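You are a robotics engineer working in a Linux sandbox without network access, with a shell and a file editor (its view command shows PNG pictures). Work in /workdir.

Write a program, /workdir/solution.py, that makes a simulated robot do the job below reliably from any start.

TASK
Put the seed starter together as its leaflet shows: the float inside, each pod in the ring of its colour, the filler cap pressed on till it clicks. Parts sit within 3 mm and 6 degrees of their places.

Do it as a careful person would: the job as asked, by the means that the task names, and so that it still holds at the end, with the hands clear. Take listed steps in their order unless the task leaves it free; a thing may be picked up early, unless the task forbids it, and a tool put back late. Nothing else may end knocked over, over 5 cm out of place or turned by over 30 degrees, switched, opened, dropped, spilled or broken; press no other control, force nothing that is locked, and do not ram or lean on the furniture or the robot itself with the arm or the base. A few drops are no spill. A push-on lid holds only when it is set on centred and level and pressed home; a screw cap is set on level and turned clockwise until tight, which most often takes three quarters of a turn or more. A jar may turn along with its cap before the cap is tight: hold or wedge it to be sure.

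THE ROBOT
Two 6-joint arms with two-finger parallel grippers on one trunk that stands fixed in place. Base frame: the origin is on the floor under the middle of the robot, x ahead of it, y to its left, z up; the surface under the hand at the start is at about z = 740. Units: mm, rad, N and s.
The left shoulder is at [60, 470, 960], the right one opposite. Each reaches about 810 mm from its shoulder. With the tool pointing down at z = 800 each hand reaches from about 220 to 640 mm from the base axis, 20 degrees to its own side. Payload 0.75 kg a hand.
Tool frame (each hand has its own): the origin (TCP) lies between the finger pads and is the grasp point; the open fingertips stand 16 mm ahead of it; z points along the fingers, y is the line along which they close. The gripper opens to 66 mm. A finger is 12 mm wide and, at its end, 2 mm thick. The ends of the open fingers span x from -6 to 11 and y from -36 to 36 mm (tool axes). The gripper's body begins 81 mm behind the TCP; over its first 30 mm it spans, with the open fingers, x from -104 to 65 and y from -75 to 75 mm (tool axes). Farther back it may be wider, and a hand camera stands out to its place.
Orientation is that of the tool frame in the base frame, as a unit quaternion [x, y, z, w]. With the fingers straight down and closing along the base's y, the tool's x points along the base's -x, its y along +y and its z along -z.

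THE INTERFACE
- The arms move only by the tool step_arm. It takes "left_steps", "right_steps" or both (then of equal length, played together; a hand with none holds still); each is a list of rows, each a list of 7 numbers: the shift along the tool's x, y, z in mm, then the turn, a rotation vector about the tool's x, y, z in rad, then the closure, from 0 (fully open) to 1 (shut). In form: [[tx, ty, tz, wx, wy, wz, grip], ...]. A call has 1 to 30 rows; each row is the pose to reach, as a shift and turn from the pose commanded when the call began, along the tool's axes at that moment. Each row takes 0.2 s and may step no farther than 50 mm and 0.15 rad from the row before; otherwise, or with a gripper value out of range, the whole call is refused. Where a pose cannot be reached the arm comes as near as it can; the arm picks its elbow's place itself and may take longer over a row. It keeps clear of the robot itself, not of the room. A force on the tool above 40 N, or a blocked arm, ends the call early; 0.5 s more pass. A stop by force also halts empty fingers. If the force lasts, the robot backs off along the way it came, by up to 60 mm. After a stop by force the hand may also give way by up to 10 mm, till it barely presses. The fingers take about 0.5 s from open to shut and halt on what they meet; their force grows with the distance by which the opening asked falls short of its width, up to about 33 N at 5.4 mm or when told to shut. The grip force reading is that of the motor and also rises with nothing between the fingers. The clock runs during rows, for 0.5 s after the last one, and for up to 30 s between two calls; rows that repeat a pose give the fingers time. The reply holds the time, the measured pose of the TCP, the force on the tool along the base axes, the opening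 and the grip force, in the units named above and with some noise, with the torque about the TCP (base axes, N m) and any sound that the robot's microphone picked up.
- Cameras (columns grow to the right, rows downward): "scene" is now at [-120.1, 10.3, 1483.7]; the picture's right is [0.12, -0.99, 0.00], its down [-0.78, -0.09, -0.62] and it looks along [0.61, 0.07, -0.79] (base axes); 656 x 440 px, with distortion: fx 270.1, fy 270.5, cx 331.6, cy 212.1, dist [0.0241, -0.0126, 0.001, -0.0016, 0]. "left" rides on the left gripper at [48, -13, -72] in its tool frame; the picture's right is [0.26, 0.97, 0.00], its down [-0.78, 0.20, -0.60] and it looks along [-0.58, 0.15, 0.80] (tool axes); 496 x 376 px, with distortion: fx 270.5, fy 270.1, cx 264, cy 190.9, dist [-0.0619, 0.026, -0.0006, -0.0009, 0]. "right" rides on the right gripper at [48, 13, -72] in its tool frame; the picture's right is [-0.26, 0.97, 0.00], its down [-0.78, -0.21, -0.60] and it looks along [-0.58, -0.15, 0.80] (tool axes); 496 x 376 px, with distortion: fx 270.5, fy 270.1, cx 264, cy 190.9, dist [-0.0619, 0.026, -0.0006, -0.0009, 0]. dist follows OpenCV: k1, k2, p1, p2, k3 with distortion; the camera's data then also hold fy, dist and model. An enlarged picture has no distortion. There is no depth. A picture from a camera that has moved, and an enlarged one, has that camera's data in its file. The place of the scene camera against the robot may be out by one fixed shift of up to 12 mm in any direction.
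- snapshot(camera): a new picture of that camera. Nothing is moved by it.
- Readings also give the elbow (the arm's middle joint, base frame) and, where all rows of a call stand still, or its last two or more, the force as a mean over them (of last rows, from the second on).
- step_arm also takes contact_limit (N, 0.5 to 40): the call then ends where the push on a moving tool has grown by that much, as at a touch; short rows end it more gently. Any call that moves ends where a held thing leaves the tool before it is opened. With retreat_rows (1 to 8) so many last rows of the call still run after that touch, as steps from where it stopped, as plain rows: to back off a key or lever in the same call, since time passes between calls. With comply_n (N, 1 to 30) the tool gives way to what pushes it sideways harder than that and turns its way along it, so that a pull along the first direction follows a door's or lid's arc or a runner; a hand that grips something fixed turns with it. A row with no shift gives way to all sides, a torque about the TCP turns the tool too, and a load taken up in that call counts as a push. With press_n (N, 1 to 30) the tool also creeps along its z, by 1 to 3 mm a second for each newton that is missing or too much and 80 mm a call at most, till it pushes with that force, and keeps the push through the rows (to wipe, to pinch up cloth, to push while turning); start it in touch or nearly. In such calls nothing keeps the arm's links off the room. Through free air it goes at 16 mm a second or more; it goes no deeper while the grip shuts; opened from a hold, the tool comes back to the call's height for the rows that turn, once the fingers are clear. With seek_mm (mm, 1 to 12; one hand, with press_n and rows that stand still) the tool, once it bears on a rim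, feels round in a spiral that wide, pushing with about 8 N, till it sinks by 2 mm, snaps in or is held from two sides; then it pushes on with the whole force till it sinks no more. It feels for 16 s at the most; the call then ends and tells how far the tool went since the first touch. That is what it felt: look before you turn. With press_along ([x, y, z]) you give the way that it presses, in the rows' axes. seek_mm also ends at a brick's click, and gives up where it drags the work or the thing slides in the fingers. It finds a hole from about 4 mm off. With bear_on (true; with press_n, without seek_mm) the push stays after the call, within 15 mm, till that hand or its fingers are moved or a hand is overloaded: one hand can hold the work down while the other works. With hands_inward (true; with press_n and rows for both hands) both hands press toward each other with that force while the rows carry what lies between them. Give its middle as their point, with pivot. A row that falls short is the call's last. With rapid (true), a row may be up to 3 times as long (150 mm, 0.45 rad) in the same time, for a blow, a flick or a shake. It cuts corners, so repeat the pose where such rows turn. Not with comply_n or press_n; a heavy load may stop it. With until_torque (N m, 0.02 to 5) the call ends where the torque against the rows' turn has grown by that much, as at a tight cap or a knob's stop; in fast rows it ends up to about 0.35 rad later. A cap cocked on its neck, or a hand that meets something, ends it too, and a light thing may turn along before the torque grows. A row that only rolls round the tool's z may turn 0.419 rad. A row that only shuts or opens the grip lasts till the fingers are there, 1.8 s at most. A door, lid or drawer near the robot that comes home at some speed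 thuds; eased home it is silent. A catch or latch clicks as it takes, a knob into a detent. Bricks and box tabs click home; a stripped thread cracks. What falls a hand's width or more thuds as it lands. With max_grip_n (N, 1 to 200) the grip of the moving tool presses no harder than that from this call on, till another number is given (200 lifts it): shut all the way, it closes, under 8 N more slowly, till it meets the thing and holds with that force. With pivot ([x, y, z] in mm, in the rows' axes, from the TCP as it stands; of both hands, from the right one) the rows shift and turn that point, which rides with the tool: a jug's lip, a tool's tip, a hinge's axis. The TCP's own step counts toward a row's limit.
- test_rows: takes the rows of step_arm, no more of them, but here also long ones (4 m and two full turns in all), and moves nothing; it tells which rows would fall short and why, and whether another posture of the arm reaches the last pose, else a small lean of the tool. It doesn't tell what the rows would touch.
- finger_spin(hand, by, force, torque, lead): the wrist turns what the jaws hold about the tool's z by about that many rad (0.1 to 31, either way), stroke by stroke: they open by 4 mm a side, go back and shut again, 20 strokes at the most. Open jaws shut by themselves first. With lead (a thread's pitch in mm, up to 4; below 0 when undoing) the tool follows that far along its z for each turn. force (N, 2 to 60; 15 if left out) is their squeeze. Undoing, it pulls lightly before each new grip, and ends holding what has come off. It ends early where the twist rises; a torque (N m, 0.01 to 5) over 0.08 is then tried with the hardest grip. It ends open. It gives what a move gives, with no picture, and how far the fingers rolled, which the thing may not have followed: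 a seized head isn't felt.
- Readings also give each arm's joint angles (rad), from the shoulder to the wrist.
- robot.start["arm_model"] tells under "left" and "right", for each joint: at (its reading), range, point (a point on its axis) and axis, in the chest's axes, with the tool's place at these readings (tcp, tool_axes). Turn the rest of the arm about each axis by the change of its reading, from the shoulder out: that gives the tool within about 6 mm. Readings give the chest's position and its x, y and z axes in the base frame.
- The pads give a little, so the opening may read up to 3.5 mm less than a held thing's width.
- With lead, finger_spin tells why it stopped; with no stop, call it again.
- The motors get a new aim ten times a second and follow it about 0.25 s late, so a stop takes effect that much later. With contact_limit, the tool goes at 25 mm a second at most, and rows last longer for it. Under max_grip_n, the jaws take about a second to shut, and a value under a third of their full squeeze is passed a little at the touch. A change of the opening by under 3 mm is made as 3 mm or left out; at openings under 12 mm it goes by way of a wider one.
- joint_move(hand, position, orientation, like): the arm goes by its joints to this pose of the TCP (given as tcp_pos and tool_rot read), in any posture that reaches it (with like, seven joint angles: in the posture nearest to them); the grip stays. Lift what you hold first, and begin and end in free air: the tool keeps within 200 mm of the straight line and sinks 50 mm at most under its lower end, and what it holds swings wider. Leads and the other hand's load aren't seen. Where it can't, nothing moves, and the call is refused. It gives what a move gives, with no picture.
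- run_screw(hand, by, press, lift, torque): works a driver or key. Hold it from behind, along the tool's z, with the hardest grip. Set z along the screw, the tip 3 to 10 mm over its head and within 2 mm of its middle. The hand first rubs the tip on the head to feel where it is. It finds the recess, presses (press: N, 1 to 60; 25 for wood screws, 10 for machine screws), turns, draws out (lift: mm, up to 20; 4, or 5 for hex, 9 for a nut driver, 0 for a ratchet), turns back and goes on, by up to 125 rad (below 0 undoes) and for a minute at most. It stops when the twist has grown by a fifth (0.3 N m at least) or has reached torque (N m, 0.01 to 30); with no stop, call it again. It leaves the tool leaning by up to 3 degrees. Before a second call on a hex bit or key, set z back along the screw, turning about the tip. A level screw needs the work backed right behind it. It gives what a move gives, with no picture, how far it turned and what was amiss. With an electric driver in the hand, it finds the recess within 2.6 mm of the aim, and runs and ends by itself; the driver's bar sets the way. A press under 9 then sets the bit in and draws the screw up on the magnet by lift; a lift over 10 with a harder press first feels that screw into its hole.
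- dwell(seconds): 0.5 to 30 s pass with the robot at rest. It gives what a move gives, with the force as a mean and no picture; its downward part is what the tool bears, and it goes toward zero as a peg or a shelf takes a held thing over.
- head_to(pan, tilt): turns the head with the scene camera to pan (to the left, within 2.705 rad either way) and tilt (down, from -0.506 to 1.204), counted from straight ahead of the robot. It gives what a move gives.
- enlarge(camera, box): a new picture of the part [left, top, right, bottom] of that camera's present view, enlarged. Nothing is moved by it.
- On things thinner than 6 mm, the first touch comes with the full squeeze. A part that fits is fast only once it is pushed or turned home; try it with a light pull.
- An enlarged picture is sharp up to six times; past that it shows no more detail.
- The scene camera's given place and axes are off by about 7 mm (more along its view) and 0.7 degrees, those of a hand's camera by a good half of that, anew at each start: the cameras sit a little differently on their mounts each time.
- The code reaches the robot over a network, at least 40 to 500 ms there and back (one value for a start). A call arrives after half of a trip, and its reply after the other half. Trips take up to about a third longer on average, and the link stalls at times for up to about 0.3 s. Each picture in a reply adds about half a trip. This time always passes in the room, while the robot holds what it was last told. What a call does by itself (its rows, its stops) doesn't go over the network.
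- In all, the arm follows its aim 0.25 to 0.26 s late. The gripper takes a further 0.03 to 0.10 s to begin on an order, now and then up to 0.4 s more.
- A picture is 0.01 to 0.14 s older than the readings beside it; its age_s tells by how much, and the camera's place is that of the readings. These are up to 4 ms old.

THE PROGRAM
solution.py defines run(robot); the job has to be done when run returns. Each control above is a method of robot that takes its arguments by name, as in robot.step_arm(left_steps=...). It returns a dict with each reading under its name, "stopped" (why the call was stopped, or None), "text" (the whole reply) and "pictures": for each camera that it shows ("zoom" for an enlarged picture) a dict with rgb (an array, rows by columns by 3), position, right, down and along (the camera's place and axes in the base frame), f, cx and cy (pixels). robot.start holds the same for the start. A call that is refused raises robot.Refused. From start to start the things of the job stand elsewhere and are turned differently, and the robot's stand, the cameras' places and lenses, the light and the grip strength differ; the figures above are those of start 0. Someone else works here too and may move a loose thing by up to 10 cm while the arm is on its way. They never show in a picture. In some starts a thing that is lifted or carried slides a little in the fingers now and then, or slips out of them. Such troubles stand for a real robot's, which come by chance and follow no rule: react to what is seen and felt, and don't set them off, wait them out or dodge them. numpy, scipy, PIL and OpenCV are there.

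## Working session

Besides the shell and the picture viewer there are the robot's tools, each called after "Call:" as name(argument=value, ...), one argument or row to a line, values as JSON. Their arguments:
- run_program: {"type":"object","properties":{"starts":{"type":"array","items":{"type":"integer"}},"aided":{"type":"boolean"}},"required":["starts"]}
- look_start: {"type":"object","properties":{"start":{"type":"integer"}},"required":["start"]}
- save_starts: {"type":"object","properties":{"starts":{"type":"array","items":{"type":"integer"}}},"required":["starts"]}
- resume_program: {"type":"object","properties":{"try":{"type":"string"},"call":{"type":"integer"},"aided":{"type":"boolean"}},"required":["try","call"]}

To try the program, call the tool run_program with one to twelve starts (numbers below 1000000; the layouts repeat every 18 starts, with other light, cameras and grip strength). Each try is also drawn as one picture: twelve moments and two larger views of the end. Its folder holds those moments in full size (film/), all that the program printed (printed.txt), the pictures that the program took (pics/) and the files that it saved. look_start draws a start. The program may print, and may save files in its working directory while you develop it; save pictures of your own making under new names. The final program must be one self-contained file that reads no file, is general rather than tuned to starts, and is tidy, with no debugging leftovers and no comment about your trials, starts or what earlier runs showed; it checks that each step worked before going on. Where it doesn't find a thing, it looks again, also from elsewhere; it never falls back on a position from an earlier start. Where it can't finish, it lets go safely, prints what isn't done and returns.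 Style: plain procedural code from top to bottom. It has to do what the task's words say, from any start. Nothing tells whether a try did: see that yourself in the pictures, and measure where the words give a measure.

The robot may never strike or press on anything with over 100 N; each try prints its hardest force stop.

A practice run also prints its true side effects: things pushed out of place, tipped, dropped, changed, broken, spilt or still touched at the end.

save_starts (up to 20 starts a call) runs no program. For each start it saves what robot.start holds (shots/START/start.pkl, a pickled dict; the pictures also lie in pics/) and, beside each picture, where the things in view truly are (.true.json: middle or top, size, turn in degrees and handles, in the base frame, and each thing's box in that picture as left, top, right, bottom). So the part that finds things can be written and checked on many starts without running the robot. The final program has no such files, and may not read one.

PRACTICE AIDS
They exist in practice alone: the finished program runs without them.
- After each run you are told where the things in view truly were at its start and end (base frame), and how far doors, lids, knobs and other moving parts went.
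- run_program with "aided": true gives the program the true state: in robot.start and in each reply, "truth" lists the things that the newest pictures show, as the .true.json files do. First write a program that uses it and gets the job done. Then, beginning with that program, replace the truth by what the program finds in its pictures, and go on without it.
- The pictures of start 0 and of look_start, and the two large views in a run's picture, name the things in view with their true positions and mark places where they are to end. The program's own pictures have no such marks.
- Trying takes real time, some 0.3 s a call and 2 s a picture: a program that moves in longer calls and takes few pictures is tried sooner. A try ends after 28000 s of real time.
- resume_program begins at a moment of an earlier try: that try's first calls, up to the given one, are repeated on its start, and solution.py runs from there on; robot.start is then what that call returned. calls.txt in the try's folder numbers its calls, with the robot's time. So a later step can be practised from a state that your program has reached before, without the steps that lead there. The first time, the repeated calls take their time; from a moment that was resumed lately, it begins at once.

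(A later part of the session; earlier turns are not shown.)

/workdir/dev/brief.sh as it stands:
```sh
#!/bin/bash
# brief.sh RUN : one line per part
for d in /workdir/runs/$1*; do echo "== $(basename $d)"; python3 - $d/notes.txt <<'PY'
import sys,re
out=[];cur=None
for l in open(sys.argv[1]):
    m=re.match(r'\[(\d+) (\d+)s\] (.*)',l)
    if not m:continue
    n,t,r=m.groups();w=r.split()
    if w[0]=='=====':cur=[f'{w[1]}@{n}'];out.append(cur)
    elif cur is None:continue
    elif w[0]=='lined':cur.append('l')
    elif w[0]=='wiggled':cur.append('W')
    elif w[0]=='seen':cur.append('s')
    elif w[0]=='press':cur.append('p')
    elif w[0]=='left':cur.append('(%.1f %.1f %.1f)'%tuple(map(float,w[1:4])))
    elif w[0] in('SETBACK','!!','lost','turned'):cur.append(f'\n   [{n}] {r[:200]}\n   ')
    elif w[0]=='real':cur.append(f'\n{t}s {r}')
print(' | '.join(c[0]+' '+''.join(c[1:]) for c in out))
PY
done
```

Call:
run_program(
  starts=[27,41,42,43,48,49,50,51,52,53,54,55],
)

```text
start 27: the program ran to its end; ended at 849 s after 626 calls; force stops 0; side effects: none; picture: runs/024_start27/film.png
truly, at the start (base frame, mm): seed starter tank middle [584.0, 16.0, 782.0], turned -90.0 degrees; level float middle [510.0, -440.0, 790.0], turned -86.0 degrees; grow deck middle [488.0, 351.0, 754.0], turned -92.0 degrees; red seed pod middle [658.0, -277.0, 785.0], turned -92.0 degrees; pod dome middle [407.0, -87.0, 755.0], turned -120.0 degrees; blue seed pod middle [588.0, -343.0, 785.0], turned -92.0 degrees; pod dome middle [336.0, -261.0, 755.0], turned -93.0 degrees; yellow seed pod middle [660.0, -209.0, 785.0], turned -92.0 degrees; pod dome middle [400.0, -333.0, 755.0], turned -66.0 degrees; yellow seed pod middle [590.0, -275.0,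 785.0], turned -92.0 degrees; pod dome middle [458.0, -184.0, 755.0], turned -118.0 degrees; red seed pod middle [592.0, -207.0, 785.0], turned -92.0 degrees; pod dome middle [490.0, -271.0, 755.0], turned -93.0 degrees; blue seed pod middle [656.0, -345.0, 785.0], turned -92.0 degrees; pod dome middle [500.0, -336.0, 755.0], turned -75.0 degrees; lamp post middle [640.0, -409.0, 847.0], turned -92.0 degrees
truly, at the end (base frame, mm): seed starter tank middle [340.0, 25.0, 782.0], turned -87.0 degrees; level float middle [366.0, -74.0, 798.0], turned 47.0 degrees; grow deck middle [321.0, 23.0, 831.0], turned -87.0 degrees; red seed pod middle [277.0, 58.0, 816.0], turned -77.0 degrees; pod dome middle [361.0, 62.0, 852.0], turned 113.0 degrees; blue seed pod middle [361.0, 62.0, 816.0], turned 83.0 degrees; pod dome middle [517.0, 915.0, 755.0], turned -7.0 degrees; yellow seed pod middle [363.0, -4.0, 815.0], turned -154.0 degrees; pod dome middle [273.0, 124.0, 851.0], turned 66.0 degrees; yellow seed pod middle [274.0, 124.0, 815.0], turned 11.0 degrees; pod dome middle [458.0, -184.0, 755.0], turned -118.0 degrees; red seed pod middle [357.0, 128.0, 816.0], turned -127.0 degrees; pod dome middle [363.0, -4.0, 851.0], turned -135.0 degrees; blue seed pod middle [280.0, -8.0, 816.0], turned -57.0 degrees; pod dome middle [276.0, 58.0, 852.0], turned -96.0 degrees; lamp post middle [640.0, -408.0, 847.0], turned -91.0 degrees
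Setback: the right arm was stopped: stopped in row 4 (right hand): the held thing left the tool; the commanded pose is now the measured one
Setback: the dome does not sit right
Setback: the dome is not where it was
Setback: the left arm was stopped: a pose is out of reach
Setback: it found no way there; nothing moved
Setback: it found no way there; nothing moved
Setback: it found no way there; nothing moved
Setback: it found no way there; nothing moved
Setback: it found no way there; nothing moved
Setback: it found no way there; nothing moved
Setback: it found no way there; nothing moved
Setback: it found no way there; nothing moved
Setback: it found no way there; nothing moved
Setback: it found no way there; nothing moved
Setback: it found no way there; nothing moved
Setback: it found no way there; nothing moved
Setback: it found no way there; nothing moved
Setback: it found no way there; nothing moved
Setback: it found no way there; nothing moved
Setback: it found no way there; nothing moved
Setback: it found no way there; nothing moved
Setback: it found no way there; nothing moved
Setback: it found no way there; nothing moved
Setback: it found no way there; nothing moved
Setback: it found no way there; nothing moved
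Setback: it found no way there; nothing moved
Setback: it found no way there; nothing moved
Setback: it found no way there; nothing moved
Setback: it found no way there; nothing moved
Setback: it found no way there; nothing moved
Setback: it found no way there; nothing moved
Setback: it found no way there; nothing moved
Setback: it found no way there; nothing moved
Setback: it found no way there; nothing moved
Setback: it found no way there; nothing moved
Setback: it found no way there; nothing moved
Setback: it found no way there; nothing moved
Setback: it found no way there; nothing moved
Setback: it found no way there; nothing moved
Setback: it found no way there; nothing moved
Not done: dome, dome, dome, post, lamp

start 41: the program ran to its end; ended at 1149 s after 830 calls; force stops 0; side effects: none; picture: runs/024_start41/film.png
truly, at the start (base frame, mm): seed starter tank middle [509.0, 18.0, 782.0], turned -80.0 degrees; level float middle [489.0, -344.0, 790.0], turned -103.0 degrees; grow deck middle [475.0, 383.0, 754.0], turned -84.0 degrees; red seed pod middle [661.0, -284.0, 785.0], turned -88.0 degrees; pod dome middle [428.0, -190.0, 755.0], turned -96.0 degrees; blue seed pod middle [595.0, -355.0, 785.0], turned -88.0 degrees; pod dome middle [449.0, -256.0, 755.0], turned -100.0 degrees; yellow seed pod middle [658.0, -216.0, 785.0], turned -88.0 degrees; pod dome middle [331.0, -339.0, 755.0], turned -63.0 degrees; yellow seed pod middle [593.0, -287.0, 785.0], turned -88.0 degrees; pod dome middle [519.0, -193.0, 755.0], turned -96.0 degrees; red seed pod middle [590.0, -219.0, 785.0], turned -88.0 degrees; pod dome middle [522.0, -268.0, 755.0], turned -96.0 degrees; blue seed pod middle [663.0, -352.0, 785.0], turned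 -88.0 degrees; pod dome middle [428.0, -323.0, 755.0], turned -76.0 degrees; lamp post middle [652.0, -417.0, 847.0], turned -88.0 degrees
truly, at the end (base frame, mm): seed starter tank middle [327.0, 25.0, 782.0], turned -85.0 degrees; level float middle [356.0, -74.0, 798.0], turned 102.0 degrees; grow deck middle [307.0, 22.0, 831.0], turned -85.0 degrees; red seed pod middle [262.0, 56.0, 816.0], turned -55.0 degrees; pod dome middle [261.0, 56.0, 852.0], turned -140.0 degrees; blue seed pod middle [346.0, 63.0, 816.0], turned 15.0 degrees; pod dome middle [345.0, 63.0, 852.0], turned -136.0 degrees; yellow seed pod middle [352.0, -3.0, 815.0], turned 6.0 degrees; pod dome middle [340.0, 127.0, 851.0], turned -89.0 degrees; yellow seed pod middle [257.0, 121.0, 815.0], turned -35.0 degrees; pod dome middle [268.0, -10.0, 852.0], turned -101.0 degrees; red seed pod middle [340.0, 128.0, 815.0], turned 5.0 degrees; pod dome middle [352.0, -2.0, 851.0], turned -21.0 degrees; blue seed pod middle [268.0, -10.0, 816.0], turned -27.0 degrees; pod dome middle [257.0, 121.0, 851.0], turned -91.0 degrees; lamp post middle [412.0, 32.0, 883.0], turned -84.0 degrees
Setback: no lamp can be taken to its place
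Setback: the lamp is not where it was
Setback: no lamp can be taken to its place
Setback: no lamp can be taken to its place
Setback: no lamp can be taken to its place
Setback: no lamp can be taken to its place
Setback: no lamp can be taken to its place
Setback: no lamp can be taken to its place
Setback: no lamp can be taken to its place
Setback: no lamp can be taken to its place
Setback: no lamp can be taken to its place
Setback: no lamp can be taken to its place
Setback: no lamp can be taken to its place
Setback: no lamp can be taken to its place
Setback: no lamp can be taken to its place
Setback: no lamp can be taken to its place
Setback: no lamp can be taken to its place
Setback: no lamp can be taken to its place
Setback: no lamp can be taken to its place
Setback: no lamp can be taken to its place
Setback: no lamp can be taken to its place
Setback: no lamp can be taken to its place
Setback: no lamp can be taken to its place
Setback: no lamp can be taken to its place
Setback: no lamp can be taken to its place
Setback: no lamp can be taken to its place
Setback: no lamp can be taken to its place
Setback: no lamp can be taken to its place
Setback: no lamp can be taken to its place
Setback: no lamp can be taken to its place
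Setback: no lamp can be taken to its place
Setback: no lamp can be taken to its place
Not done: lamp

start 42: the program ran to its end; ended at 1055 s after 700 calls; force stops 0; side effects: none; picture: runs/024_start42/film.png
truly, at the start (base frame, mm): seed starter tank middle [529.0, 25.0, 782.0], turned -89.0 degrees; level float middle [531.0, -279.0, 790.0], turned -77.0 degrees; grow deck middle [430.0, 360.0, 754.0], turned -98.0 degrees; red seed pod middle [667.0, -242.0, 785.0], turned -90.0 degrees; pod dome middle [334.0, -90.0, 755.0], turned -126.0 degrees; blue seed pod middle [599.0, -310.0, 785.0], turned -90.0 degrees; pod dome middle [454.0, -269.0, 755.0], turned -92.0 degrees; yellow seed pod middle [667.0, -174.0, 785.0], turned -90.0 degrees; pod dome middle [351.0, -354.0, 755.0], turned -76.0 degrees; yellow seed pod middle [599.0, -242.0, 785.0], turned -90.0 degrees; pod dome middle [508.0, -193.0, 755.0], turned -109.0 degrees; red seed pod middle [599.0, -174.0, 785.0], turned -90.0 degrees; pod dome middle [389.0, -176.0, 755.0], turned -68.0 degrees; blue seed pod middle [667.0, -310.0, 785.0], turned -90.0 degrees; pod dome middle [520.0, -352.0, 755.0], turned -87.0 degrees; lamp post middle [653.0, -374.0, 847.0], turned -90.0 degrees
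truly, at the end (base frame, mm): seed starter tank middle [329.0, 28.0, 782.0], turned -87.0 degrees; level float middle [354.0, -71.0, 798.0], turned -90.0 degrees; grow deck middle [309.0, 26.0, 831.0], turned -87.0 degrees; red seed pod middle [265.0, 61.0, 816.0], turned -57.0 degrees; pod dome middle [261.0, 128.0, 851.0], turned -93.0 degrees; blue seed pod middle [349.0, 65.0, 816.0], turned 13.0 degrees; pod dome middle [265.0, 61.0, 852.0], turned -111.0 degrees; yellow seed pod middle [352.0, 0.0, 815.0], turned -118.0 degrees; pod dome middle [345.0, 130.0, 851.0], turned 37.0 degrees; yellow seed pod middle [261.0, 128.0, 815.0], turned -46.0 degrees; pod dome middle [269.0, -6.0, 852.0], turned -76.0 degrees; red seed pod middle [345.0, 131.0, 815.0], turned -27.0 degrees; pod dome middle [348.0, 65.0, 852.0], turned -105.0 degrees; blue seed pod middle [269.0, -5.0, 816.0], turned -54.0 degrees; pod dome middle [352.0, 0.0, 851.0], turned -103.0 degrees; lamp post middle [412.0, 32.0, 883.0], turned -87.0 degrees
Setback: the dome is not where it was
Done.

start 43: the program ran to its end; ended at 961 s after 779 calls; force stops 1, the hardest at 40 N; side effects: none; picture: runs/024_start43/film.png
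truly, at the start (base frame, mm): seed starter tank middle [539.0, 35.0, 782.0], turned -89.0 degrees; level float middle [498.0, -439.0, 790.0], turned -89.0 degrees; grow deck middle [411.0, 359.0, 754.0], turned -95.0 degrees; red seed pod middle [656.0, -271.0, 785.0], turned -88.0 degrees; pod dome middle [322.0, -133.0, 755.0], turned -73.0 degrees; blue seed pod middle [591.0, -342.0, 785.0], turned -88.0 degrees; pod dome middle [371.0, -282.0, 755.0], turned -63.0 degrees; yellow seed pod middle [653.0, -204.0, 785.0], turned -88.0 degrees; pod dome middle [349.0, -204.0, 755.0], turned -114.0 degrees; yellow seed pod middle [588.0, -274.0, 785.0], turned -88.0 degrees; pod dome middle [505.0, -166.0, 755.0], turned -84.0 degrees; red seed pod middle [585.0, -206.0, 785.0], turned -88.0 degrees; pod dome middle [495.0, -258.0, 755.0], turned -67.0 degrees; blue seed pod middle [658.0, -339.0, 785.0], turned -88.0 degrees; pod dome middle [506.0, -344.0, 755.0], turned -93.0 degrees; lamp post middle [647.0, -404.0, 847.0], turned -88.0 degrees
truly, at the end (base frame, mm): seed starter tank middle [336.0, 28.0, 782.0], turned -88.0 degrees; level float middle [360.0, -70.0, 798.0], turned 44.0 degrees; grow deck middle [317.0, 27.0, 831.0], turned -88.0 degrees; red seed pod middle [274.0, 63.0, 816.0], turned -60.0 degrees; pod dome middle [274.0, 64.0, 852.0], turned -141.0 degrees; blue seed pod middle [358.0, 65.0, 816.0], turned 42.0 degrees; pod dome middle [355.0, 131.0, 851.0], turned -101.0 degrees; yellow seed pod middle [360.0, -1.0, 815.0], turned -141.0 degrees; pod dome middle [271.0, 129.0, 851.0], turned -153.0 degrees; yellow seed pod middle [272.0, 129.0, 815.0], turned 28.0 degrees; pod dome middle [276.0, -3.0, 852.0], turned -163.0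 degrees; red seed pod middle [356.0, 131.0, 815.0], turned 8.0 degrees; pod dome middle [361.0, 0.0, 851.0], turned -15.0 degrees; blue seed pod middle [276.0, -3.0, 816.0], turned -27.0 degrees; pod dome middle [357.0, 65.0, 852.0], turned -111.0 degrees; lamp post middle [419.0, 31.0, 883.0], turned -88.0 degrees
Setback: the deck is not where it was
Setback: the right arm was stopped: stopped in row 1 (right hand): the force on the tool passed its limit at 40 N (the readings are from after the stop); the commanded pose is now the measured one
Setback: the dome has swung in the fingers
Done.

start 48: the program ran to its end; ended at 771 s after 682 calls; force stops 0; side effects: none; picture: runs/024_start48/film.png
truly, at the start (base frame, mm): seed starter tank middle [577.0, 22.0, 782.0], turned -86.0 degrees; level float middle [533.0, -360.0, 790.0], turned -59.0 degrees; grow deck middle [388.0, 352.0, 754.0], turned -91.0 degrees; red seed pod middle [668.0, -276.0, 785.0], turned -87.0 degrees; pod dome middle [421.0, -112.0, 755.0], turned -78.0 degrees; blue seed pod middle [604.0, -348.0, 785.0], turned -87.0 degrees; pod dome middle [332.0, -205.0, 755.0], turned -66.0 degrees; yellow seed pod middle [664.0, -208.0, 785.0], turned -87.0 degrees; pod dome middle [456.0, -312.0, 755.0], turned -96.0 degrees; yellow seed pod middle [600.0, -280.0, 785.0], turned -87.0 degrees; pod dome middle [517.0, -182.0, 755.0], turned -59.0 degrees; red seed pod middle [596.0, -212.0, 785.0], turned -87.0 degrees; pod dome middle [437.0, -209.0, 755.0], turned -74.0 degrees; blue seed pod middle [672.0, -344.0, 785.0], turned -87.0 degrees; pod dome middle [523.0, -288.0, 755.0], turned -73.0 degrees; lamp post middle [661.0, -408.0, 847.0], turned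 -87.0 degrees
truly, at the end (base frame, mm): seed starter tank middle [329.0, 12.0, 782.0], turned -88.0 degrees; level float middle [353.0, -87.0, 798.0], turned -16.0 degrees; grow deck middle [309.0, 11.0, 831.0], turned -88.0 degrees; red seed pod middle [266.0, 47.0, 816.0], turned -60.0 degrees; pod dome middle [264.0, 113.0, 851.0], turned -56.0 degrees; blue seed pod middle [350.0, 49.0, 816.0], turned 12.0 degrees; pod dome middle [349.0, 114.0, 851.0], turned -114.0 degrees; yellow seed pod middle [352.0, -17.0, 815.0], turned 24.0 degrees; pod dome middle [351.0, 49.0, 852.0], turned 7.0 degrees; yellow seed pod middle [264.0, 113.0, 815.0], turned -37.0 degrees; pod dome middle [269.0, -20.0, 852.0], turned -57.0 degrees; red seed pod middle [348.0, 115.0, 815.0], turned -28.0 degrees; pod dome middle [266.0, 47.0, 852.0], turned -91.0 degrees; blue seed pod middle [268.0, -20.0, 816.0], turned -56.0 degrees; pod dome middle [352.0, -17.0, 851.0], turned -1.0 degrees; lamp post middle [412.0, 14.0, 883.0], turned -88.0 degrees
Done.

start 49: the program ran to its end; ended at 926 s after 666 calls; force stops 0; side effects: none; picture: runs/024_start49/film.png
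truly, at the start (base frame, mm): seed starter tank middle [568.0, 14.0, 782.0], turned -83.0 degrees; level float middle [440.0, -362.0, 790.0], turned -70.0 degrees; grow deck middle [401.0, 349.0, 754.0], turned -104.0 degrees; red seed pod middle [667.0, -308.0, 785.0], turned -94.0 degrees; pod dome middle [382.0, -174.0, 755.0], turned -94.0 degrees; blue seed pod middle [595.0, -371.0, 785.0], turned -94.0 degrees; pod dome middle [455.0, -266.0, 755.0], turned -101.0 degrees; yellow seed pod middle [672.0, -240.0, 785.0], turned -94.0 degrees; pod dome middle [324.0, -280.0, 755.0], turned -81.0 degrees; yellow seed pod middle [599.0, -303.0, 785.0], turned -94.0 degrees; pod dome middle [506.0, -190.0, 755.0], turned -93.0 degrees; red seed pod middle [604.0, -235.0, 785.0], turned -94.0 degrees; pod dome middle [521.0, -258.0, 755.0], turned -100.0 degrees; blue seed pod middle [662.0, -376.0, 785.0], turned -94.0 degrees; pod dome middle [520.0, -339.0, 755.0], turned -99.0 degrees; lamp post middle [644.0, -439.0, 847.0], turned -94.0 degrees
truly, at the end (base frame, mm): seed starter tank middle [339.0, 17.0, 782.0], turned -87.0 degrees; level float middle [364.0, -83.0, 798.0], turned -176.0 degrees; grow deck middle [320.0, 15.0, 831.0], turned -87.0 degrees; red seed pod middle [275.0, 50.0, 816.0], turned -58.0 degrees; pod dome middle [273.0, 118.0, 851.0], turned -132.0 degrees; blue seed pod middle [360.0, 54.0, 816.0], turned 12.0 degrees; pod dome middle [360.0, 54.0, 852.0], turned 1.0 degrees; yellow seed pod middle [363.0, -13.0, 815.0], turned -117.0 degrees; pod dome middle [358.0, 121.0, 851.0], turned 32.0 degrees; yellow seed pod middle [273.0, 117.0, 815.0], turned -39.0 degrees; pod dome middle [279.0, -17.0, 852.0], turned -61.0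 degrees; red seed pod middle [357.0, 120.0, 815.0], turned -7.0 degrees; pod dome middle [364.0, -13.0, 851.0], turned -28.0 degrees; blue seed pod middle [279.0, -16.0, 816.0], turned -29.0 degrees; pod dome middle [275.0, 51.0, 852.0], turned -16.0 degrees; lamp post middle [422.0, 20.0, 883.0], turned -87.0 degrees
Setback: the dome is not where it was
Done.

start 50: the program ran to its end; ended at 1038 s after 742 calls; force stops 0; side effects: none; picture: runs/024_start50/film.png
truly, at the start (base frame, mm): seed starter tank middle [568.0, 30.0, 782.0], turned -93.0 degrees; level float middle [540.0, -376.0, 790.0], turned -95.0 degrees; grow deck middle [456.0, 343.0, 754.0], turned -85.0 degrees; red seed pod middle [676.0, -253.0, 785.0], turned -90.0 degrees; pod dome middle [409.0, -126.0, 755.0], turned -58.0 degrees; blue seed pod middle [608.0, -320.0, 785.0], turned -90.0 degrees; pod dome middle [360.0, -214.0, 755.0], turned -92.0 degrees; yellow seed pod middle [676.0, -185.0, 785.0], turned -90.0 degrees; pod dome middle [333.0, -316.0, 755.0], turned -62.0 degrees; yellow seed pod middle [608.0, -252.0, 785.0], turned -90.0 degrees; pod dome middle [479.0, -163.0, 755.0], turned -92.0 degrees; red seed pod middle [608.0, -184.0, 785.0], turned -90.0 degrees; pod dome middle [507.0, -263.0, 755.0], turned -66.0 degrees; blue seed pod middle [676.0, -321.0, 785.0], turned -90.0 degrees; pod dome middle [434.0, -341.0, 755.0], turned -68.0 degrees; lamp post middle [661.0, -385.0, 847.0], turned -90.0 degrees
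truly, at the end (base frame, mm): seed starter tank middle [334.0, 20.0, 782.0], turned -89.0 degrees; level float middle [356.0, -81.0, 798.0], turned -55.0 degrees; grow deck middle [315.0, 19.0, 831.0], turned -90.0 degrees; red seed pod middle [272.0, 56.0, 816.0], turned -50.0 degrees; pod dome middle [357.0, -10.0, 851.0], turned -161.0 degrees; blue seed pod middle [356.0, 56.0, 816.0], turned 13.0 degrees; pod dome middle [273.0, 122.0, 851.0], turned -122.0 degrees; yellow seed pod middle [357.0, -10.0, 815.0], turned -127.0 degrees; pod dome middle [356.0, 122.0, 851.0], turned 41.0 degrees; yellow seed pod middle [272.0, 122.0, 815.0], turned -46.0 degrees; pod dome middle [272.0, 56.0, 852.0], turned -85.0 degrees; red seed pod middle [356.0, 122.0, 815.0], turned -40.0 degrees; pod dome middle [274.0, -10.0, 852.0], turned 54.0 degrees; blue seed pod middle [274.0, -10.0, 816.0], turned -82.0 degrees; pod dome middle [356.0, 57.0, 852.0], turned 33.0 degrees; lamp post middle [417.0, 20.0, 883.0], turned -89.0 degrees
Done.

start 51: the program ran to its end; ended at 1445 s after 1081 calls; force stops 0; side effects: none; picture: runs/024_start51/film.png
truly, at the start (base frame, mm): seed starter tank middle [530.0, 15.0, 782.0], turned -89.0 degrees; level float middle [506.0, -431.0, 790.0], turned -71.0 degrees; grow deck middle [359.0, 337.0, 754.0], turned -74.0 degrees; red seed pod middle [671.0, -299.0, 785.0], turned -88.0 degrees; pod dome middle [454.0, -194.0, 755.0], turned -100.0 degrees; blue seed pod middle [606.0, -370.0, 785.0], turned -88.0 degrees; pod dome middle [388.0, -217.0, 755.0], turned -76.0 degrees; yellow seed pod middle [669.0, -232.0, 785.0], turned -88.0 degrees; pod dome middle [393.0, -298.0, 755.0], turned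 -117.0 degrees; yellow seed pod middle [603.0, -302.0, 785.0], turned -88.0 degrees; pod dome middle [520.0, -177.0, 755.0], turned -80.0 degrees; red seed pod middle [601.0, -234.0, 785.0], turned -88.0 degrees; pod dome middle [517.0, -269.0, 755.0], turned -99.0 degrees; blue seed pod middle [674.0, -367.0, 785.0], turned -88.0 degrees; pod dome middle [520.0, -347.0, 755.0], turned -122.0 degrees; lamp post middle [662.0, -432.0, 847.0], turned -88.0 degrees
truly, at the end (base frame, mm): seed starter tank middle [349.0, 17.0, 782.0], turned -89.0 degrees; level float middle [371.0, -82.0, 798.0], turned 50.0 degrees; grow deck middle [330.0, 17.0, 831.0], turned -89.0 degrees; red seed pod middle [288.0, 53.0, 816.0], turned -79.0 degrees; pod dome middle [454.0, -194.0, 755.0], turned -100.0 degrees; blue seed pod middle [372.0, 55.0, 816.0], turned 19.0 degrees; pod dome middle [287.0, 119.0, 851.0], turned -114.0 degrees; yellow seed pod middle [372.0, -12.0, 816.0], turned -110.0 degrees; pod dome middle [369.0, 119.0, 851.0], turned -163.0 degrees; yellow seed pod middle [287.0, 119.0, 815.0], turned 160.0 degrees; pod dome middle [520.0, -177.0, 755.0], turned -80.0 degrees; red seed pod middle [370.0, 120.0, 815.0], turned -18.0 degrees; pod dome middle [517.0, -269.0, 755.0], turned -99.0 degrees; blue seed pod middle [289.0, -13.0, 816.0], turned -35.0 degrees; pod dome middle [372.0, 56.0, 852.0], turned -152.0 degrees; lamp post middle [661.0, -432.0, 847.0], turned -87.0 degrees
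Setback: the deck has swung in the fingers
Setback: the yellow pod is not seen where it should be
Setback: the yellow pod is not seen where it should be
Setback: the yellow pod is not seen where it should be
Setback: the yellow pod is not seen where it should be
Setback: the yellow pod is not seen where it should be
Setback: the yellow pod is not seen where it should be
Setback: the yellow pod is not seen where it should be
Setback: the yellow pod is not seen where it should be
Setback: the yellow pod is not seen where it should be
Setback: the yellow pod is not seen where it should be
Setback: the yellow pod is not seen where it should be
Setback: the yellow pod is not seen where it should be
Setback: the yellow pod is not seen where it should be
Setback: the yellow pod is not seen where it should be
Setback: the yellow pod is not seen where it should be
Setback: the yellow pod is not seen where it should be
Setback: the yellow pod is not seen where it should be
Setback: the yellow pod is not seen where it should be
Setback: the yellow pod is not seen where it should be
Setback: the yellow pod is not seen where it should be
Setback: the yellow pod is not seen where it should be
Setback: the yellow pod is not seen where it should be
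Setback: the dome has swung in the fingers
Not done: dome, dome, dome, post, lamp

start 52: the program ran to its end; ended at 1028 s after 708 calls; force stops 0; side effects: none; picture: runs/024_start52/film.png
truly, at the start (base frame, mm): seed starter tank middle [530.0, 26.0, 782.0], turned -91.0 degrees; level float middle [425.0, -362.0, 790.0], turned -70.0 degrees; grow deck middle [402.0, 334.0, 754.0], turned -88.0 degrees; red seed pod middle [670.0, -299.0, 785.0], turned -94.0 degrees; pod dome middle [367.0, -163.0, 755.0], turned -122.0 degrees; blue seed pod middle [597.0, -363.0, 785.0], turned -94.0 degrees; pod dome middle [407.0, -265.0, 755.0], turned -93.0 degrees; yellow seed pod middle [674.0, -231.0, 785.0], turned -94.0 degrees; pod dome middle [335.0, -319.0, 755.0], turned -94.0 degrees; yellow seed pod middle [602.0, -295.0, 785.0], turned -94.0 degrees; pod dome middle [477.0, -195.0, 755.0], turned -99.0 degrees; red seed pod middle [606.0, -227.0, 785.0], turned -94.0 degrees; pod dome middle [514.0, -268.0, 755.0], turned -90.0 degrees; blue seed pod middle [665.0, -367.0, 785.0], turned -94.0 degrees; pod dome middle [490.0, -341.0, 755.0], turned -66.0 degrees; lamp post middle [647.0, -430.0, 847.0], turned -94.0 degrees
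truly, at the end (base frame, mm): seed starter tank middle [341.0, 25.0, 782.0], turned -89.0 degrees; level float middle [363.0, -75.0, 798.0], turned 113.0 degrees; grow deck middle [322.0, 25.0, 831.0], turned -89.0 degrees; red seed pod middle [279.0, 60.0, 816.0], turned -125.0 degrees; pod dome middle [364.0, 63.0, 852.0], turned -167.0 degrees; blue seed pod middle [364.0, 63.0, 816.0], turned -68.0 degrees; pod dome middle [277.0, 127.0, 851.0], turned -123.0 degrees; yellow seed pod middle [365.0, -4.0, 815.0], turned -162.0 degrees; pod dome middle [361.0, 128.0, 851.0], turned -133.0 degrees; yellow seed pod middle [278.0, 127.0, 815.0], turned -89.0 degrees; pod dome middle [281.0, -6.0, 852.0], turned 4.0 degrees; red seed pod middle [362.0, 128.0, 815.0], turned -164.0 degrees; pod dome middle [364.0, -5.0, 851.0], turned -44.0 degrees; blue seed pod middle [281.0, -6.0, 816.0], turned -156.0 degrees; pod dome middle [279.0, 59.0, 852.0], turned 25.0 degrees; lamp post middle [424.0, 27.0, 883.0], turned -89.0 degrees
Setback: the left arm was stopped: stopped in row 5 (left hand): the held thing left the tool; the commanded pose is now the measured one
Setback: the right arm was stopped: stopped in row 6 (right hand): the held thing left the tool; the commanded pose is now the measured one
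Done.

start 53: the program ran to its end; ended at 2444 s after 1308 calls; force stops 1, the hardest at 40 N; side effects: none; picture: runs/024_start53/film.png
truly, at the start (base frame, mm): seed starter tank middle [528.0, 16.0, 782.0], turned -95.0 degrees; level float middle [507.0, -451.0, 790.0], turned -77.0 degrees; grow deck middle [382.0, 343.0, 754.0], turned -92.0 degrees; red seed pod middle [666.0, -293.0, 785.0], turned -90.0 degrees; pod dome middle [347.0, -62.0, 755.0], turned -81.0 degrees; blue seed pod middle [598.0, -361.0, 785.0], turned -90.0 degrees; pod dome middle [390.0, -200.0, 755.0], turned -98.0 degrees; yellow seed pod middle [667.0, -225.0, 785.0], turned -90.0 degrees; pod dome middle [453.0, -330.0, 755.0], turned -82.0 degrees; yellow seed pod middle [598.0, -293.0, 785.0], turned -90.0 degrees; pod dome middle [507.0, -176.0, 755.0], turned -86.0 degrees; red seed pod middle [599.0, -225.0, 785.0], turned -90.0 degrees; pod dome middle [519.0, -250.0, 755.0], turned -65.0 degrees; blue seed pod middle [666.0, -361.0, 785.0], turned -90.0 degrees; pod dome middle [518.0, -352.0, 755.0], turned -88.0 degrees; lamp post middle [651.0, -425.0, 847.0], turned -90.0 degrees
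truly, at the end (base frame, mm): seed starter tank middle [320.0, 18.0, 782.0], turned -91.0 degrees; level float middle [338.0, -83.0, 798.0], turned -31.0 degrees; grow deck middle [301.0, 18.0, 831.0], turned -91.0 degrees; red seed pod middle [259.0, 56.0, 816.0], turned -52.0 degrees; pod dome middle [346.0, 120.0, 851.0], turned -70.0 degrees; blue seed pod middle [343.0, 54.0, 816.0], turned 10.0 degrees; pod dome middle [343.0, 53.0, 852.0], turned -127.0 degrees; yellow seed pod middle [342.0, -12.0, 815.0], turned 5.0 degrees; pod dome middle [262.0, 122.0, 851.0], turned 29.0 degrees; yellow seed pod middle [261.0, 121.0, 815.0], turned -90.0 degrees; pod dome middle [258.0, -10.0, 852.0], turned -111.0 degrees; red seed pod middle [345.0, 120.0, 815.0], turned 21.0 degrees; pod dome middle [342.0, -13.0, 851.0], turned 4.0 degrees; blue seed pod middle [259.0, -10.0, 816.0], turned -21.0 degrees; pod dome middle [259.0, 55.0, 852.0], turned 5.0 degrees; lamp post middle [403.0, 16.0, 883.0], turned 89.0 degrees
Setback: the right hand is held up by something
Setback: the right hand is held up by something
Setback: the right hand is held up by something
Setback: the right hand is held up by something
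Setback: the right hand is held up by something
Setback: the post does not go home
Setback: the post does not go home
Setback: the right hand is held up by something
Setback: the post cannot be lined up with its seat
Setback: the post does not go home
Setback: the right arm was stopped: stopped in row 4 (right hand): the held thing left the tool; the commanded pose is now the measured one
Setback: the post is not where it was
Setback: no post can be taken to its place
Setback: no post can be taken to its place
Setback: the right arm was stopped: stopped in row 17 (right hand): the force on the tool passed its limit at 40 N (the readings are from after the stop); the commanded pose is now the measured one
Setback: the post is not where it was
Setback: no post can be taken to its place
Setback: no post can be taken to its place
Setback: the post has to be taken in another way
Done.

start 54: the program ran to its end; ended at 837 s after 713 calls; force stops 0; side effects: none; picture: runs/024_start54/film.png
truly, at the start (base frame, mm): seed starter tank middle [515.0, 39.0, 782.0], turned -92.0 degrees; level float middle [514.0, -439.0, 790.0], turned -103.0 degrees; grow deck middle [448.0, 371.0, 754.0], turned -72.0 degrees; red seed pod middle [667.0, -244.0, 785.0], turned -94.0 degrees; pod dome middle [453.0, -148.0, 755.0], turned -92.0 degrees; blue seed pod middle [594.0, -306.0, 785.0], turned -94.0 degrees; pod dome middle [423.0, -213.0, 755.0], turned -98.0 degrees; yellow seed pod middle [672.0, -176.0, 785.0], turned -94.0 degrees; pod dome middle [452.0, -328.0, 755.0], turned -94.0 degrees; yellow seed pod middle [599.0, -238.0, 785.0], turned -94.0 degrees; pod dome middle [518.0, -185.0, 755.0], turned -90.0 degrees; red seed pod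 middle [604.0, -171.0, 785.0], turned -94.0 degrees; pod dome middle [495.0, -252.0, 755.0], turned -86.0 degrees; blue seed pod middle [662.0, -311.0, 785.0], turned -94.0 degrees; pod dome middle [520.0, -348.0, 755.0], turned -89.0 degrees; lamp post middle [643.0, -374.0, 847.0], turned -94.0 degrees
truly, at the end (base frame, mm): seed starter tank middle [328.0, 15.0, 782.0], turned -89.0 degrees; level float middle [352.0, -84.0, 798.0], turned -59.0 degrees; grow deck middle [308.0, 13.0, 831.0], turned -89.0 degrees; red seed pod middle [265.0, 49.0, 816.0], turned -49.0 degrees; pod dome middle [348.0, 116.0, 851.0], turned 120.0 degrees; blue seed pod middle [348.0, 51.0, 816.0], turned 13.0 degrees; pod dome middle [348.0, 52.0, 852.0], turned -135.0 degrees; yellow seed pod middle [350.0, -15.0, 815.0], turned -122.0 degrees; pod dome middle [264.0, 117.0, 851.0], turned 26.0 degrees; yellow seed pod middle [264.0, 116.0, 815.0], turned -75.0 degrees; pod dome middle [266.0, -18.0, 852.0], turned -108.0 degrees; red seed pod middle [347.0, 117.0, 815.0], turned -33.0 degrees; pod dome middle [350.0, -16.0, 851.0], turned -35.0 degrees; blue seed pod middle [266.0, -17.0, 816.0], turned -57.0 degrees; pod dome middle [266.0, 49.0, 852.0], turned 12.0 degrees; lamp post middle [411.0, 15.0, 883.0], turned -89.0 degrees
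Done.

start 55: the program ran to its end; ended at 773 s after 708 calls; force stops 0; side effects: none; picture: runs/024_start55/film.png
truly, at the start (base frame, mm): seed starter tank middle [552.0, 34.0, 782.0], turned -89.0 degrees; level float middle [510.0, -457.0, 790.0], turned -108.0 degrees; grow deck middle [408.0, 348.0, 754.0], turned -86.0 degrees; red seed pod middle [668.0, -297.0, 785.0], turned -94.0 degrees; pod dome middle [384.0, -75.0, 755.0], turned -77.0 degrees; blue seed pod middle [595.0, -360.0, 785.0], turned -94.0 degrees; pod dome middle [333.0, -238.0, 755.0], turned -54.0 degrees; yellow seed pod middle [672.0, -229.0, 785.0], turned -94.0 degrees; pod dome middle [429.0, -339.0, 755.0], turned -79.0 degrees; yellow seed pod middle [600.0, -292.0, 785.0], turned -94.0 degrees; pod dome middle [424.0, -193.0, 755.0], turned -111.0 degrees; red seed pod middle [605.0, -224.0, 785.0], turned -94.0 degrees; pod dome middle [515.0, -268.0, 755.0], turned -94.0 degrees; blue seed pod middle [663.0, -365.0, 785.0], turned -94.0 degrees; pod dome middle [508.0, -338.0, 755.0], turned -89.0 degrees; lamp post middle [644.0, -427.0, 847.0], turned -94.0 degrees
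truly, at the end (base frame, mm): seed starter tank middle [341.0, 19.0, 782.0], turned -88.0 degrees; level float middle [365.0, -80.0, 798.0], turned 11.0 degrees; grow deck middle [321.0, 17.0, 831.0], turned -88.0 degrees; red seed pod middle [278.0, 53.0, 816.0], turned -48.0 degrees; pod dome middle [360.0, 122.0, 851.0], turned -44.0 degrees; blue seed pod middle [363.0, 56.0, 816.0], turned 12.0 degrees; pod dome middle [276.0, 120.0, 851.0], turned -92.0 degrees; yellow seed pod middle [364.0, -10.0, 815.0], turned -119.0 degrees; pod dome middle [363.0, 56.0, 852.0], turned 21.0 degrees; yellow seed pod middle [276.0, 119.0, 815.0], turned -49.0 degrees; pod dome middle [279.0, 54.0, 852.0], turned -159.0 degrees; red seed pod middle [360.0, 122.0, 815.0], turned -28.0 degrees; pod dome middle [280.0, -13.0, 852.0], turned -133.0 degrees; blue seed pod middle [281.0, -13.0, 816.0], turned -58.0 degrees; pod dome middle [364.0, -10.0, 851.0], turned -105.0 degrees; lamp post middle [424.0, 22.0, 883.0], turned -88.0 degrees
Setback: the dome has swung in the fingers
Done.
```

```bash
cd /workdir; cp -r src /tmp/src_024; dev/brief.sh 024 | awk '{ if ($0==p) next; p=$0; print }' | cut -c1-900 | grep -v '^ *$' | awk '/SETBACK/{k=$0; sub(/\[[0-9]+\]/,"",k); c[k]++; if (c[k]>2) next} {print}' | grep -v '^ *| *[a-z]*@[0-9]* *$' | head -150
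```

```text
== 024_start27
float@20  | float@56  | float@75 lls(0.7 0.3 0.3) | deck@112 ls(0.4 0.2 0.2) | cap@144 llWsp
   [177] !! step_arm None (heard: snap)
   p(0.3 0.1 0.5) | pod@188 ls(0.8 -0.6 0.5) | pod@220 ls(0.9 0.8 1.5) | pod@251 ls(0.3 -0.6 0.6) | pod@282 ls(0.5 -1.1 0.3) | pod@313 ls(0.9 -1.7 0.1) | pod@344 ls(0.7 -1.6 1.1) | dome@375 l
   [397] !! step_arm stopped in row 4 (right hand): the held thing left the tool; the commanded pose is now the measured one (heard: thud, thud stopped in row 4 (right hand): the held thing left the tool; the 
   [397] SETBACK the right arm was stopped: stopped in row 4 (right hand): the held thing left the tool; the commanded pose is now the measured one
    | dome@406 ls(1.1 -0.6 3.2)
   [448] lost from its seat dome 0.36
    | dome@448 ls(1.2 -0.7 4.0)
   [488] lost from its seat dome 0.03
    | dome@488 ls(1.9 0.3 2.7)
   [526] lost from its seat dome 0.05
    | dome@526 lss(3.5 0.4 2.0)
   [560] SETBACK the dome does not sit right
   [567] lost from its seat dome 0.03
   [573] SETBACK the dome is not where it was
   [590] !! step_arm None (left hand out of reach, approached as far as the arm can: row 8 (row 8: joint 5 at its end (1 is at the shoulder); short by 9.0 mm and 0.087 rad))
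   [590] SETBACK the left arm was stopped: a pose is out of reach
   [590] SETBACK it found no way there; nothing moved
   [590] SETBACK it found no way there; nothing moved
845s real 1235.68 cpu 214.44
== 024_start41
float@20  | float@63  | float@81 ls(1.5 1.3 0.8) | deck@113 ls(0.5 0.1 0.5) | cap@148 lsp
   [177] !! step_arm None (heard: snap)
   p(0.5 -0.4 0.4) | pod@188 ls(0.6 -0.4 0.5) | pod@220 ls(0.5 -0.7 0.1) | pod@253 ls(1.4 -0.4 0.6) | pod@284 ls(0.4 -0.8 0.3) | pod@317 ls(0.6 -0.5 0.2) | pod@350 ls(0.3 -1.1 0.8) | dome@384 ls(1.6 -1.2 1.4)
   [421] lost from its seat dome 0.38
    | dome@421 ls(0.8 -0.4 2.0)
   [457] lost from its seat dome 0.39
    | dome@457 ls(0.8 -1.3 2.7) | dome@490 lls(1.3 -0.8 3.2) | dome@526 ls(1.9 1.0 2.1) | dome@560 ls(1.5 -0.0 0.8) | post@593 ls(0.6 0.5 0.2) | lamp@634 
   [634] SETBACK no lamp can be taken to its place
   [646] SETBACK the lamp is not where it was
   [653] lost lamp 0.26
   [653] SETBACK no lamp can be taken to its place
1082s real 1575.43 cpu 287.13
== 024_start42
float@20 
   [36] SETBACK the dome is not where it was
   [43] lost dome 0.00
    | float@43  | float@65  | float@84 ls(1.0 1.4 0.2) | deck@115 ls(0.5 0.2 0.3) | cap@148 ls
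   [183] !! step_arm None (heard: snap)
   p(0.2 0.1 0.6) | pod@194 ls(0.9 -0.4 0.4) | pod@225 ls(0.6 -1.0 0.1) | pod@256 ls(1.4 -0.6 0.7) | pod@292 ls(0.2 -0.9 0.3) | pod@325 ls(0.5 -1.3 0.5) | pod@357 ls(0.5 -1.3 0.8) | dome@388 lls(1.6 -1.0 0.9) | dome@429 ls(1.4 -0.5 2.1) | dome@467 ls(1.1 -1.0 3.3) | dome@503 ls(2.0 -0.0 3.6) | dome@539 ls(2.3 -0.6 1.7) | dome@575 ls(0.4 -1.8 3.3) | post@610 lWs(0.4 0.6 0.7) | lamp@653 ls(0.2 0.5 1.8)
1052s real 1387.95 cpu 135.59
== 024_start43
float@20  | float@57  | float@76 lls(0.2 0.5 1.0) | deck@119 
   [121] SETBACK the deck is not where it was
   [128] lost deck 0.01
    | deck@128 lls(0.8 0.1 0.4) | cap@169 lls
   [202] !! step_arm None (heard: snap)
   p(0.3 -0.1 0.6) | pod@213 ls(1.1 -0.6 1.0) | pod@244 ls(0.8 -1.2 0.6) | pod@276 ls
   [297] !! step_arm stopped in row 1 (right hand): the force on the tool passed its limit at 40 N (the readings are from after the stop); the commanded pose is now the measured one (stopped in row 1 (right ha
   [297] SETBACK the right arm was stopped: stopped in row 1 (right hand): the force on the tool passed its limit at 40 N (the readings are from after the stop); the commanded pose is now the measured one
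    | pod@305 ls(0.3 -0.6 0.1) | pod@337 ls(0.2 -1.0 0.5) | pod@370 ls(0.9 -1.1 1.4) | pod@403 ls(0.3 -1.5 1.3) | dome@435 ls(2.2 -0.9 1.7) | dome@469 ls(0.8 -0.5 2.9) | dome@508 ls(1.2 -0.7 3.0) | dome@541 ls(2.1 0.8 3.2) | dome@576 ls(1.6 -1.0 2.3) | dome@611 l
   [630] SETBACK the dome has swung in the fingers
    | dome@638  | dome@651 ls(1.0 -1.0 3.4) | post@685 ls(0.6 -0.3 0.2) | lamp@730 ls(0.7 1.2 1.8)
960s real 1404.29 cpu 188.65
== 024_start48
float@20  | float@57  | float@76 ls(0.9 0.4 0.2) | deck@110 ls(0.7 0.1 0.3) | cap@147 lspp
   [178] !! step_arm None (heard: snap)
   p(0.4 -0.2 0.6) | pod@189 ls(0.9 -0.3 0.3) | pod@220 ls(0.5 -0.7 0.1) | pod@251 ls(1.1 -0.4 0.7) | pod@285 ls(0.2 -0.9 0.3) | pod@316 ls(0.7 -0.8 0.2) | pod@351 ls(0.3 -0.9 0.6) | dome@382 ls(1.6 -1.1 1.4) | dome@415 ls(1.3 -0.5 3.0) | dome@449 ls(1.4 -1.1 1.8) | dome@485 ls(1.4 0.1 1.9) | dome@520 ls(2.0 -0.1 1.6) | dome@558 ls(1.9 0.0 1.3) | post@592 ls(0.3 0.4 0.3) | lamp@640 ls(0.4 1.2 1.9)
770s real 1123.34 cpu 128.69
== 024_start49
float@20 
   [43] lost dome 0.00
    | float@43  | float@61 ls(1.0 0.6 0.5) | deck@97 ls(1.3 0.0 0.5) | cap@129 ls
   [159] !! step_arm None (heard: snap)
   p(0.3 0.3 0.3) | pod@170 ls(0.5 -0.5 0.8) | pod@204 ls(1.1 -0.7 0.1) | pod@238 ls(0.4 -0.4 0.7) | pod@269 ls(0.2 -0.8 0.1) | pod@301 ls(0.8 -1.4 0.7) | pod@332 ls(0.9 -0.5 0.9) | dome@367 ls(1.0 -0.7 1.0) | dome@402 ls(1.6 -0.2 2.8) | dome@438 ls(1.4 -1.0 1.5) | dome@471 ls(1.6 -0.7 3.1) | dome@505 lls(0.6 0.8 2.5) | dome@540 ls(0.9 -1.0 2.9) | post@573 lls(0.3 0.1 0.7) | lamp@623 ls(1.2 0.1 2.0)
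924s real 1236.76 cpu 132.71
== 024_start50
float@20  | float@57  | float@81  | float@100 ls(1.3 0.5 0.3) | deck@131 ls(0.2 0.2 0.3) | cap@164 llWsppp
   [202] !! step_arm None (heard: snap)
   p(0.2 0.1 0.8) | pod@213 ls(0.9 -0.3 0.5) | pod@246 ls(0.7 -0.8 0.1) | pod@277 ls(0.6 -0.4 0.7) | pod@308 ls(0.5 -0.8 0.3) | pod@339 ls(0.4 -1.5 0.7) | pod@372 
   [385] turned anew -1.11
   lsss(1.1 -0.8 0.4) | dome@414 ls(0.2 0.1 1.4) | dome@448 ls(0.9 0.1 2.7) | dome@486 llls(0.6 -1.4 3.7) | dome@529 lls(2.1 0.3 2.5) | dome@572 ls(2.0 0.1 1.9) | dome@606 lls(1.3 -1.0 3.0) | post@647 lls(0.3 -0.1 0.9) | lamp@701 ls(0.7 0.7 1.6)
1035s real 1361.35 cpu 130.50
== 024_start51
float@20  | float@53 lls(0.4 -0.8 0.9) | deck@94 llss
   [126] SETBACK the deck has swung in the fingers
    | deck@134  | deck@147 ls(0.8 0.1 0.6) | cap@184 lls
   [218] !! step_arm None (heard: snap)
   p(0.3 0.3 0.4) | pod@229 ls(1.1 -0.4 0.6) | pod@262 
   [282] SETBACK the yellow pod is not seen where it should be
   [296] SETBACK the yellow pod is not seen where it should be
    | pod@304  | pod@317 
    | pod@349  | pod@362 
    | pod@394  | pod@407 
    | pod@440  | pod@453 
    | pod@490  | pod@503 
    | pod@535  | pod@548 
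    | pod@580  | pod@593 
    | pod@625  | pod@638 
    | pod@671  | pod@684 
    | pod@719  | pod@733 
    | pod@765  | pod@778 ls(0.3 -0.5 0.5) | pod@810 ls(0.8 -0.5 0.6) | pod@841 ls(0.7 -0.8 0.2) | pod@873 ls(0.5 -1.2 0.1) | pod@906 ls(0.6 -0.8 1.0) | dome@938 ls
   [964] SETBACK the dome has swung in the fingers
    | dome@972  | dome@985 ls(2.4 -0.3 2.2) | dome@1019 ls(1.6 -0.8 2.0) | dome@1054 ls(1.0 -0.8 3.1)
1445s real 1889.89 cpu 293.17
== 024_start52
float@20  | float@53 ls(1.0 1.8 0.6) | deck@88 
   [98] !! step_arm stopped in row 5 (left hand): the held thing left the tool; the commanded pose is now the measured one (stopped in row 5 (left hand): the held thing left the tool; the commanded pose is no
   [98] SETBACK the left arm was stopped: stopped in row 5 (left hand): the held thing left the tool; the commanded pose is now the measured one
    | deck@107 ls(0.3 0.0 0.5) | cap@145 lsp
   [184] !! step_arm None (heard: snap)
   p(0.3 0.1 0.4) | pod@195 ls(0.7 -0.3 0.9) | pod@228 ls(0.4 -0.8 0.1) | pod@260 ls(0.3 -0.5 0.2) | pod@295 
   [306] !! step_arm stopped in row 6 (right hand): the held thing left the tool; the commanded pose is now the measured one (stopped in row 6 (right hand): the held thing left the tool; the commanded pose is 
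   [306] SETBACK the right arm was stopped: stopped in row 6 (right hand): the held thing left the tool; the commanded pose is now the measured one
    | pod@315 ls(0.3 -0.7 0.3) | pod@350 ls(0.4 -0.9 0.1) | pod@381 ls(1.3 -0.7 1.3) | dome@412 ls(1.0 -0.4 2.0) | dome@446 ls(0.9 -0.3 2.8) | dome@481 ls(1.6 -0.8 1.9) | dome@514 ls(1.8 0.1 2.7) | dome@549 ls(2.5 -0.3 1.8) | dome@581 ls(0.7 -1.3 2.8) | post@614 lls(0.7 -0.1 0.5) | lamp@663 ls(0.4 -0.8 1.6)
1024s real 1342.34 cpu 133.88
== 024_start53
float@20  | float@52  | float@70 lWs(0.8 0.3 0.5) | deck@110 ls(0.5 0.1 0.3) | cap@145 ls
   [174] !! step_arm None (heard: snap)
   p(0.4 -0.2 0.4) | pod@185 ls(0.4 -0.5 0.9) | pod@216 ls(0.7 -1.2 0.2) | pod@248 ls(1.1 -0.7 0.8) | pod@280 ls(0.7 -0.7 1.1) | pod@316 ls(1.4 -0.8 0.8) | pod@351 ls(0.3 -1.5 0.4) | dome@383 ls(1.6 -0.9 2.6) | dome@420 ls(0.7 -0.5 2.1) | dome@458 ls(0.6 -1.1 4.2) | dome@491 ls(1.4 -0.7 3.8) | dome@525 ls(1.9 0.1 1.8) | dome@559 ls(1.5 0.1 1.6) | post@592 
   [610] SETBACK the right hand is held up by something
   [626] SETBACK the right hand is held up by something
   [701] lost post 0.21
    | post@701 lsss
   [745] SETBACK the post does not go home
    | post@754 llsss
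   [788] SETBACK the post does not go home
    | post@813 llllll
   [865] SETBACK the post cannot be lined up with its seat
   [883] turned anew -2.05
   ls
   [900] !! step_arm None (the right forearm leant on something, up to 5 N)
   s
   [904] !! step_arm None (the right forearm leant on something, up to 8 N)
   s
   [908] !! step_arm None (the right forearm leant on something, up to 6 N)
   [918] lost from its seat dome 0.37
   [931] lost post 0.36
    | dome@931 ls(0.7 -2.2 1.4) | post@973 
   [988] !! step_arm stopped in row 4 (right hand): the held thing left the tool; the commanded pose is now the measured one (stopped in row 4 (right hand): the held thing left the tool; the commanded pose is 
   [988] SETBACK the right arm was stopped: stopped in row 4 (right hand): the held thing left the tool; the commanded pose is now the measured one
   [1004] SETBACK the post is not where it was
   [1021] SETBACK no post can be taken to its place
   [1031] SETBACK no post can be taken to its place
   [1051] !! step_arm stopped in row 17 (right hand): the force on the tool passed its limit at 40 N (the readings are from after the stop); the commanded pose is now the measured one (the right forearm leant o
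   [1051] SETBACK the right arm was stopped: stopped in row 17 (right hand): the force on the tool passed its limit at 40 N (the readings are from after the stop); the commanded pose is now the measured one
   [1059] lost post 0.06
   [1064] !! step_arm None (the right forearm leant on something, up to 14 N)
   [1065] SETBACK the post is not where it was
   [1066] !! step_arm None (the right forearm leant on something, up to 11 N)
   [1131] lost post 0.38
   [1134] SETBACK the post has to be taken in another way
   [1141] lost post 0.39
    | post@1141 lls(0.3 0.5 0.3) | lamp@1198 lllllllls(0.7 -0.9 1.7)
2440s real 3226.32 cpu 584.42
== 024_start54
float@20  | float@57  | float@76 ls(1.0 0.4 0.3) | deck@107 lls(0.8 0.0 0.4) | cap@148 lls
   [189] !! step_arm None (heard: snap)
   p(0.3 -0.1 0.6) | pod@200 ls(1.3 -0.3 0.7) | pod@232 ls(0.9 -0.7 0.3) | pod@263 ls(0.8 -0.3 0.6) | pod@295 ls(0.7 -0.5 0.1) | pod@326 ls(0.7 -1.0 0.5) | pod@359 ls(0.9 -0.6 0.5) | dome@390 ls(0.8 -0.6 0.6) | dome@424 ls(1.1 -0.3 1.7) | dome@460 ls(0.9 -1.0 3.0) | dome@495 ls(1.5 -0.3 3.1) | dome@533 ls(2.2 0.4 0.6) | dome@568 ls(1.9 0.1 0.8) | post@604 lllls(0.3 0.2 0.4) | lamp@672 ls(1.2 0.7 1.6)
```

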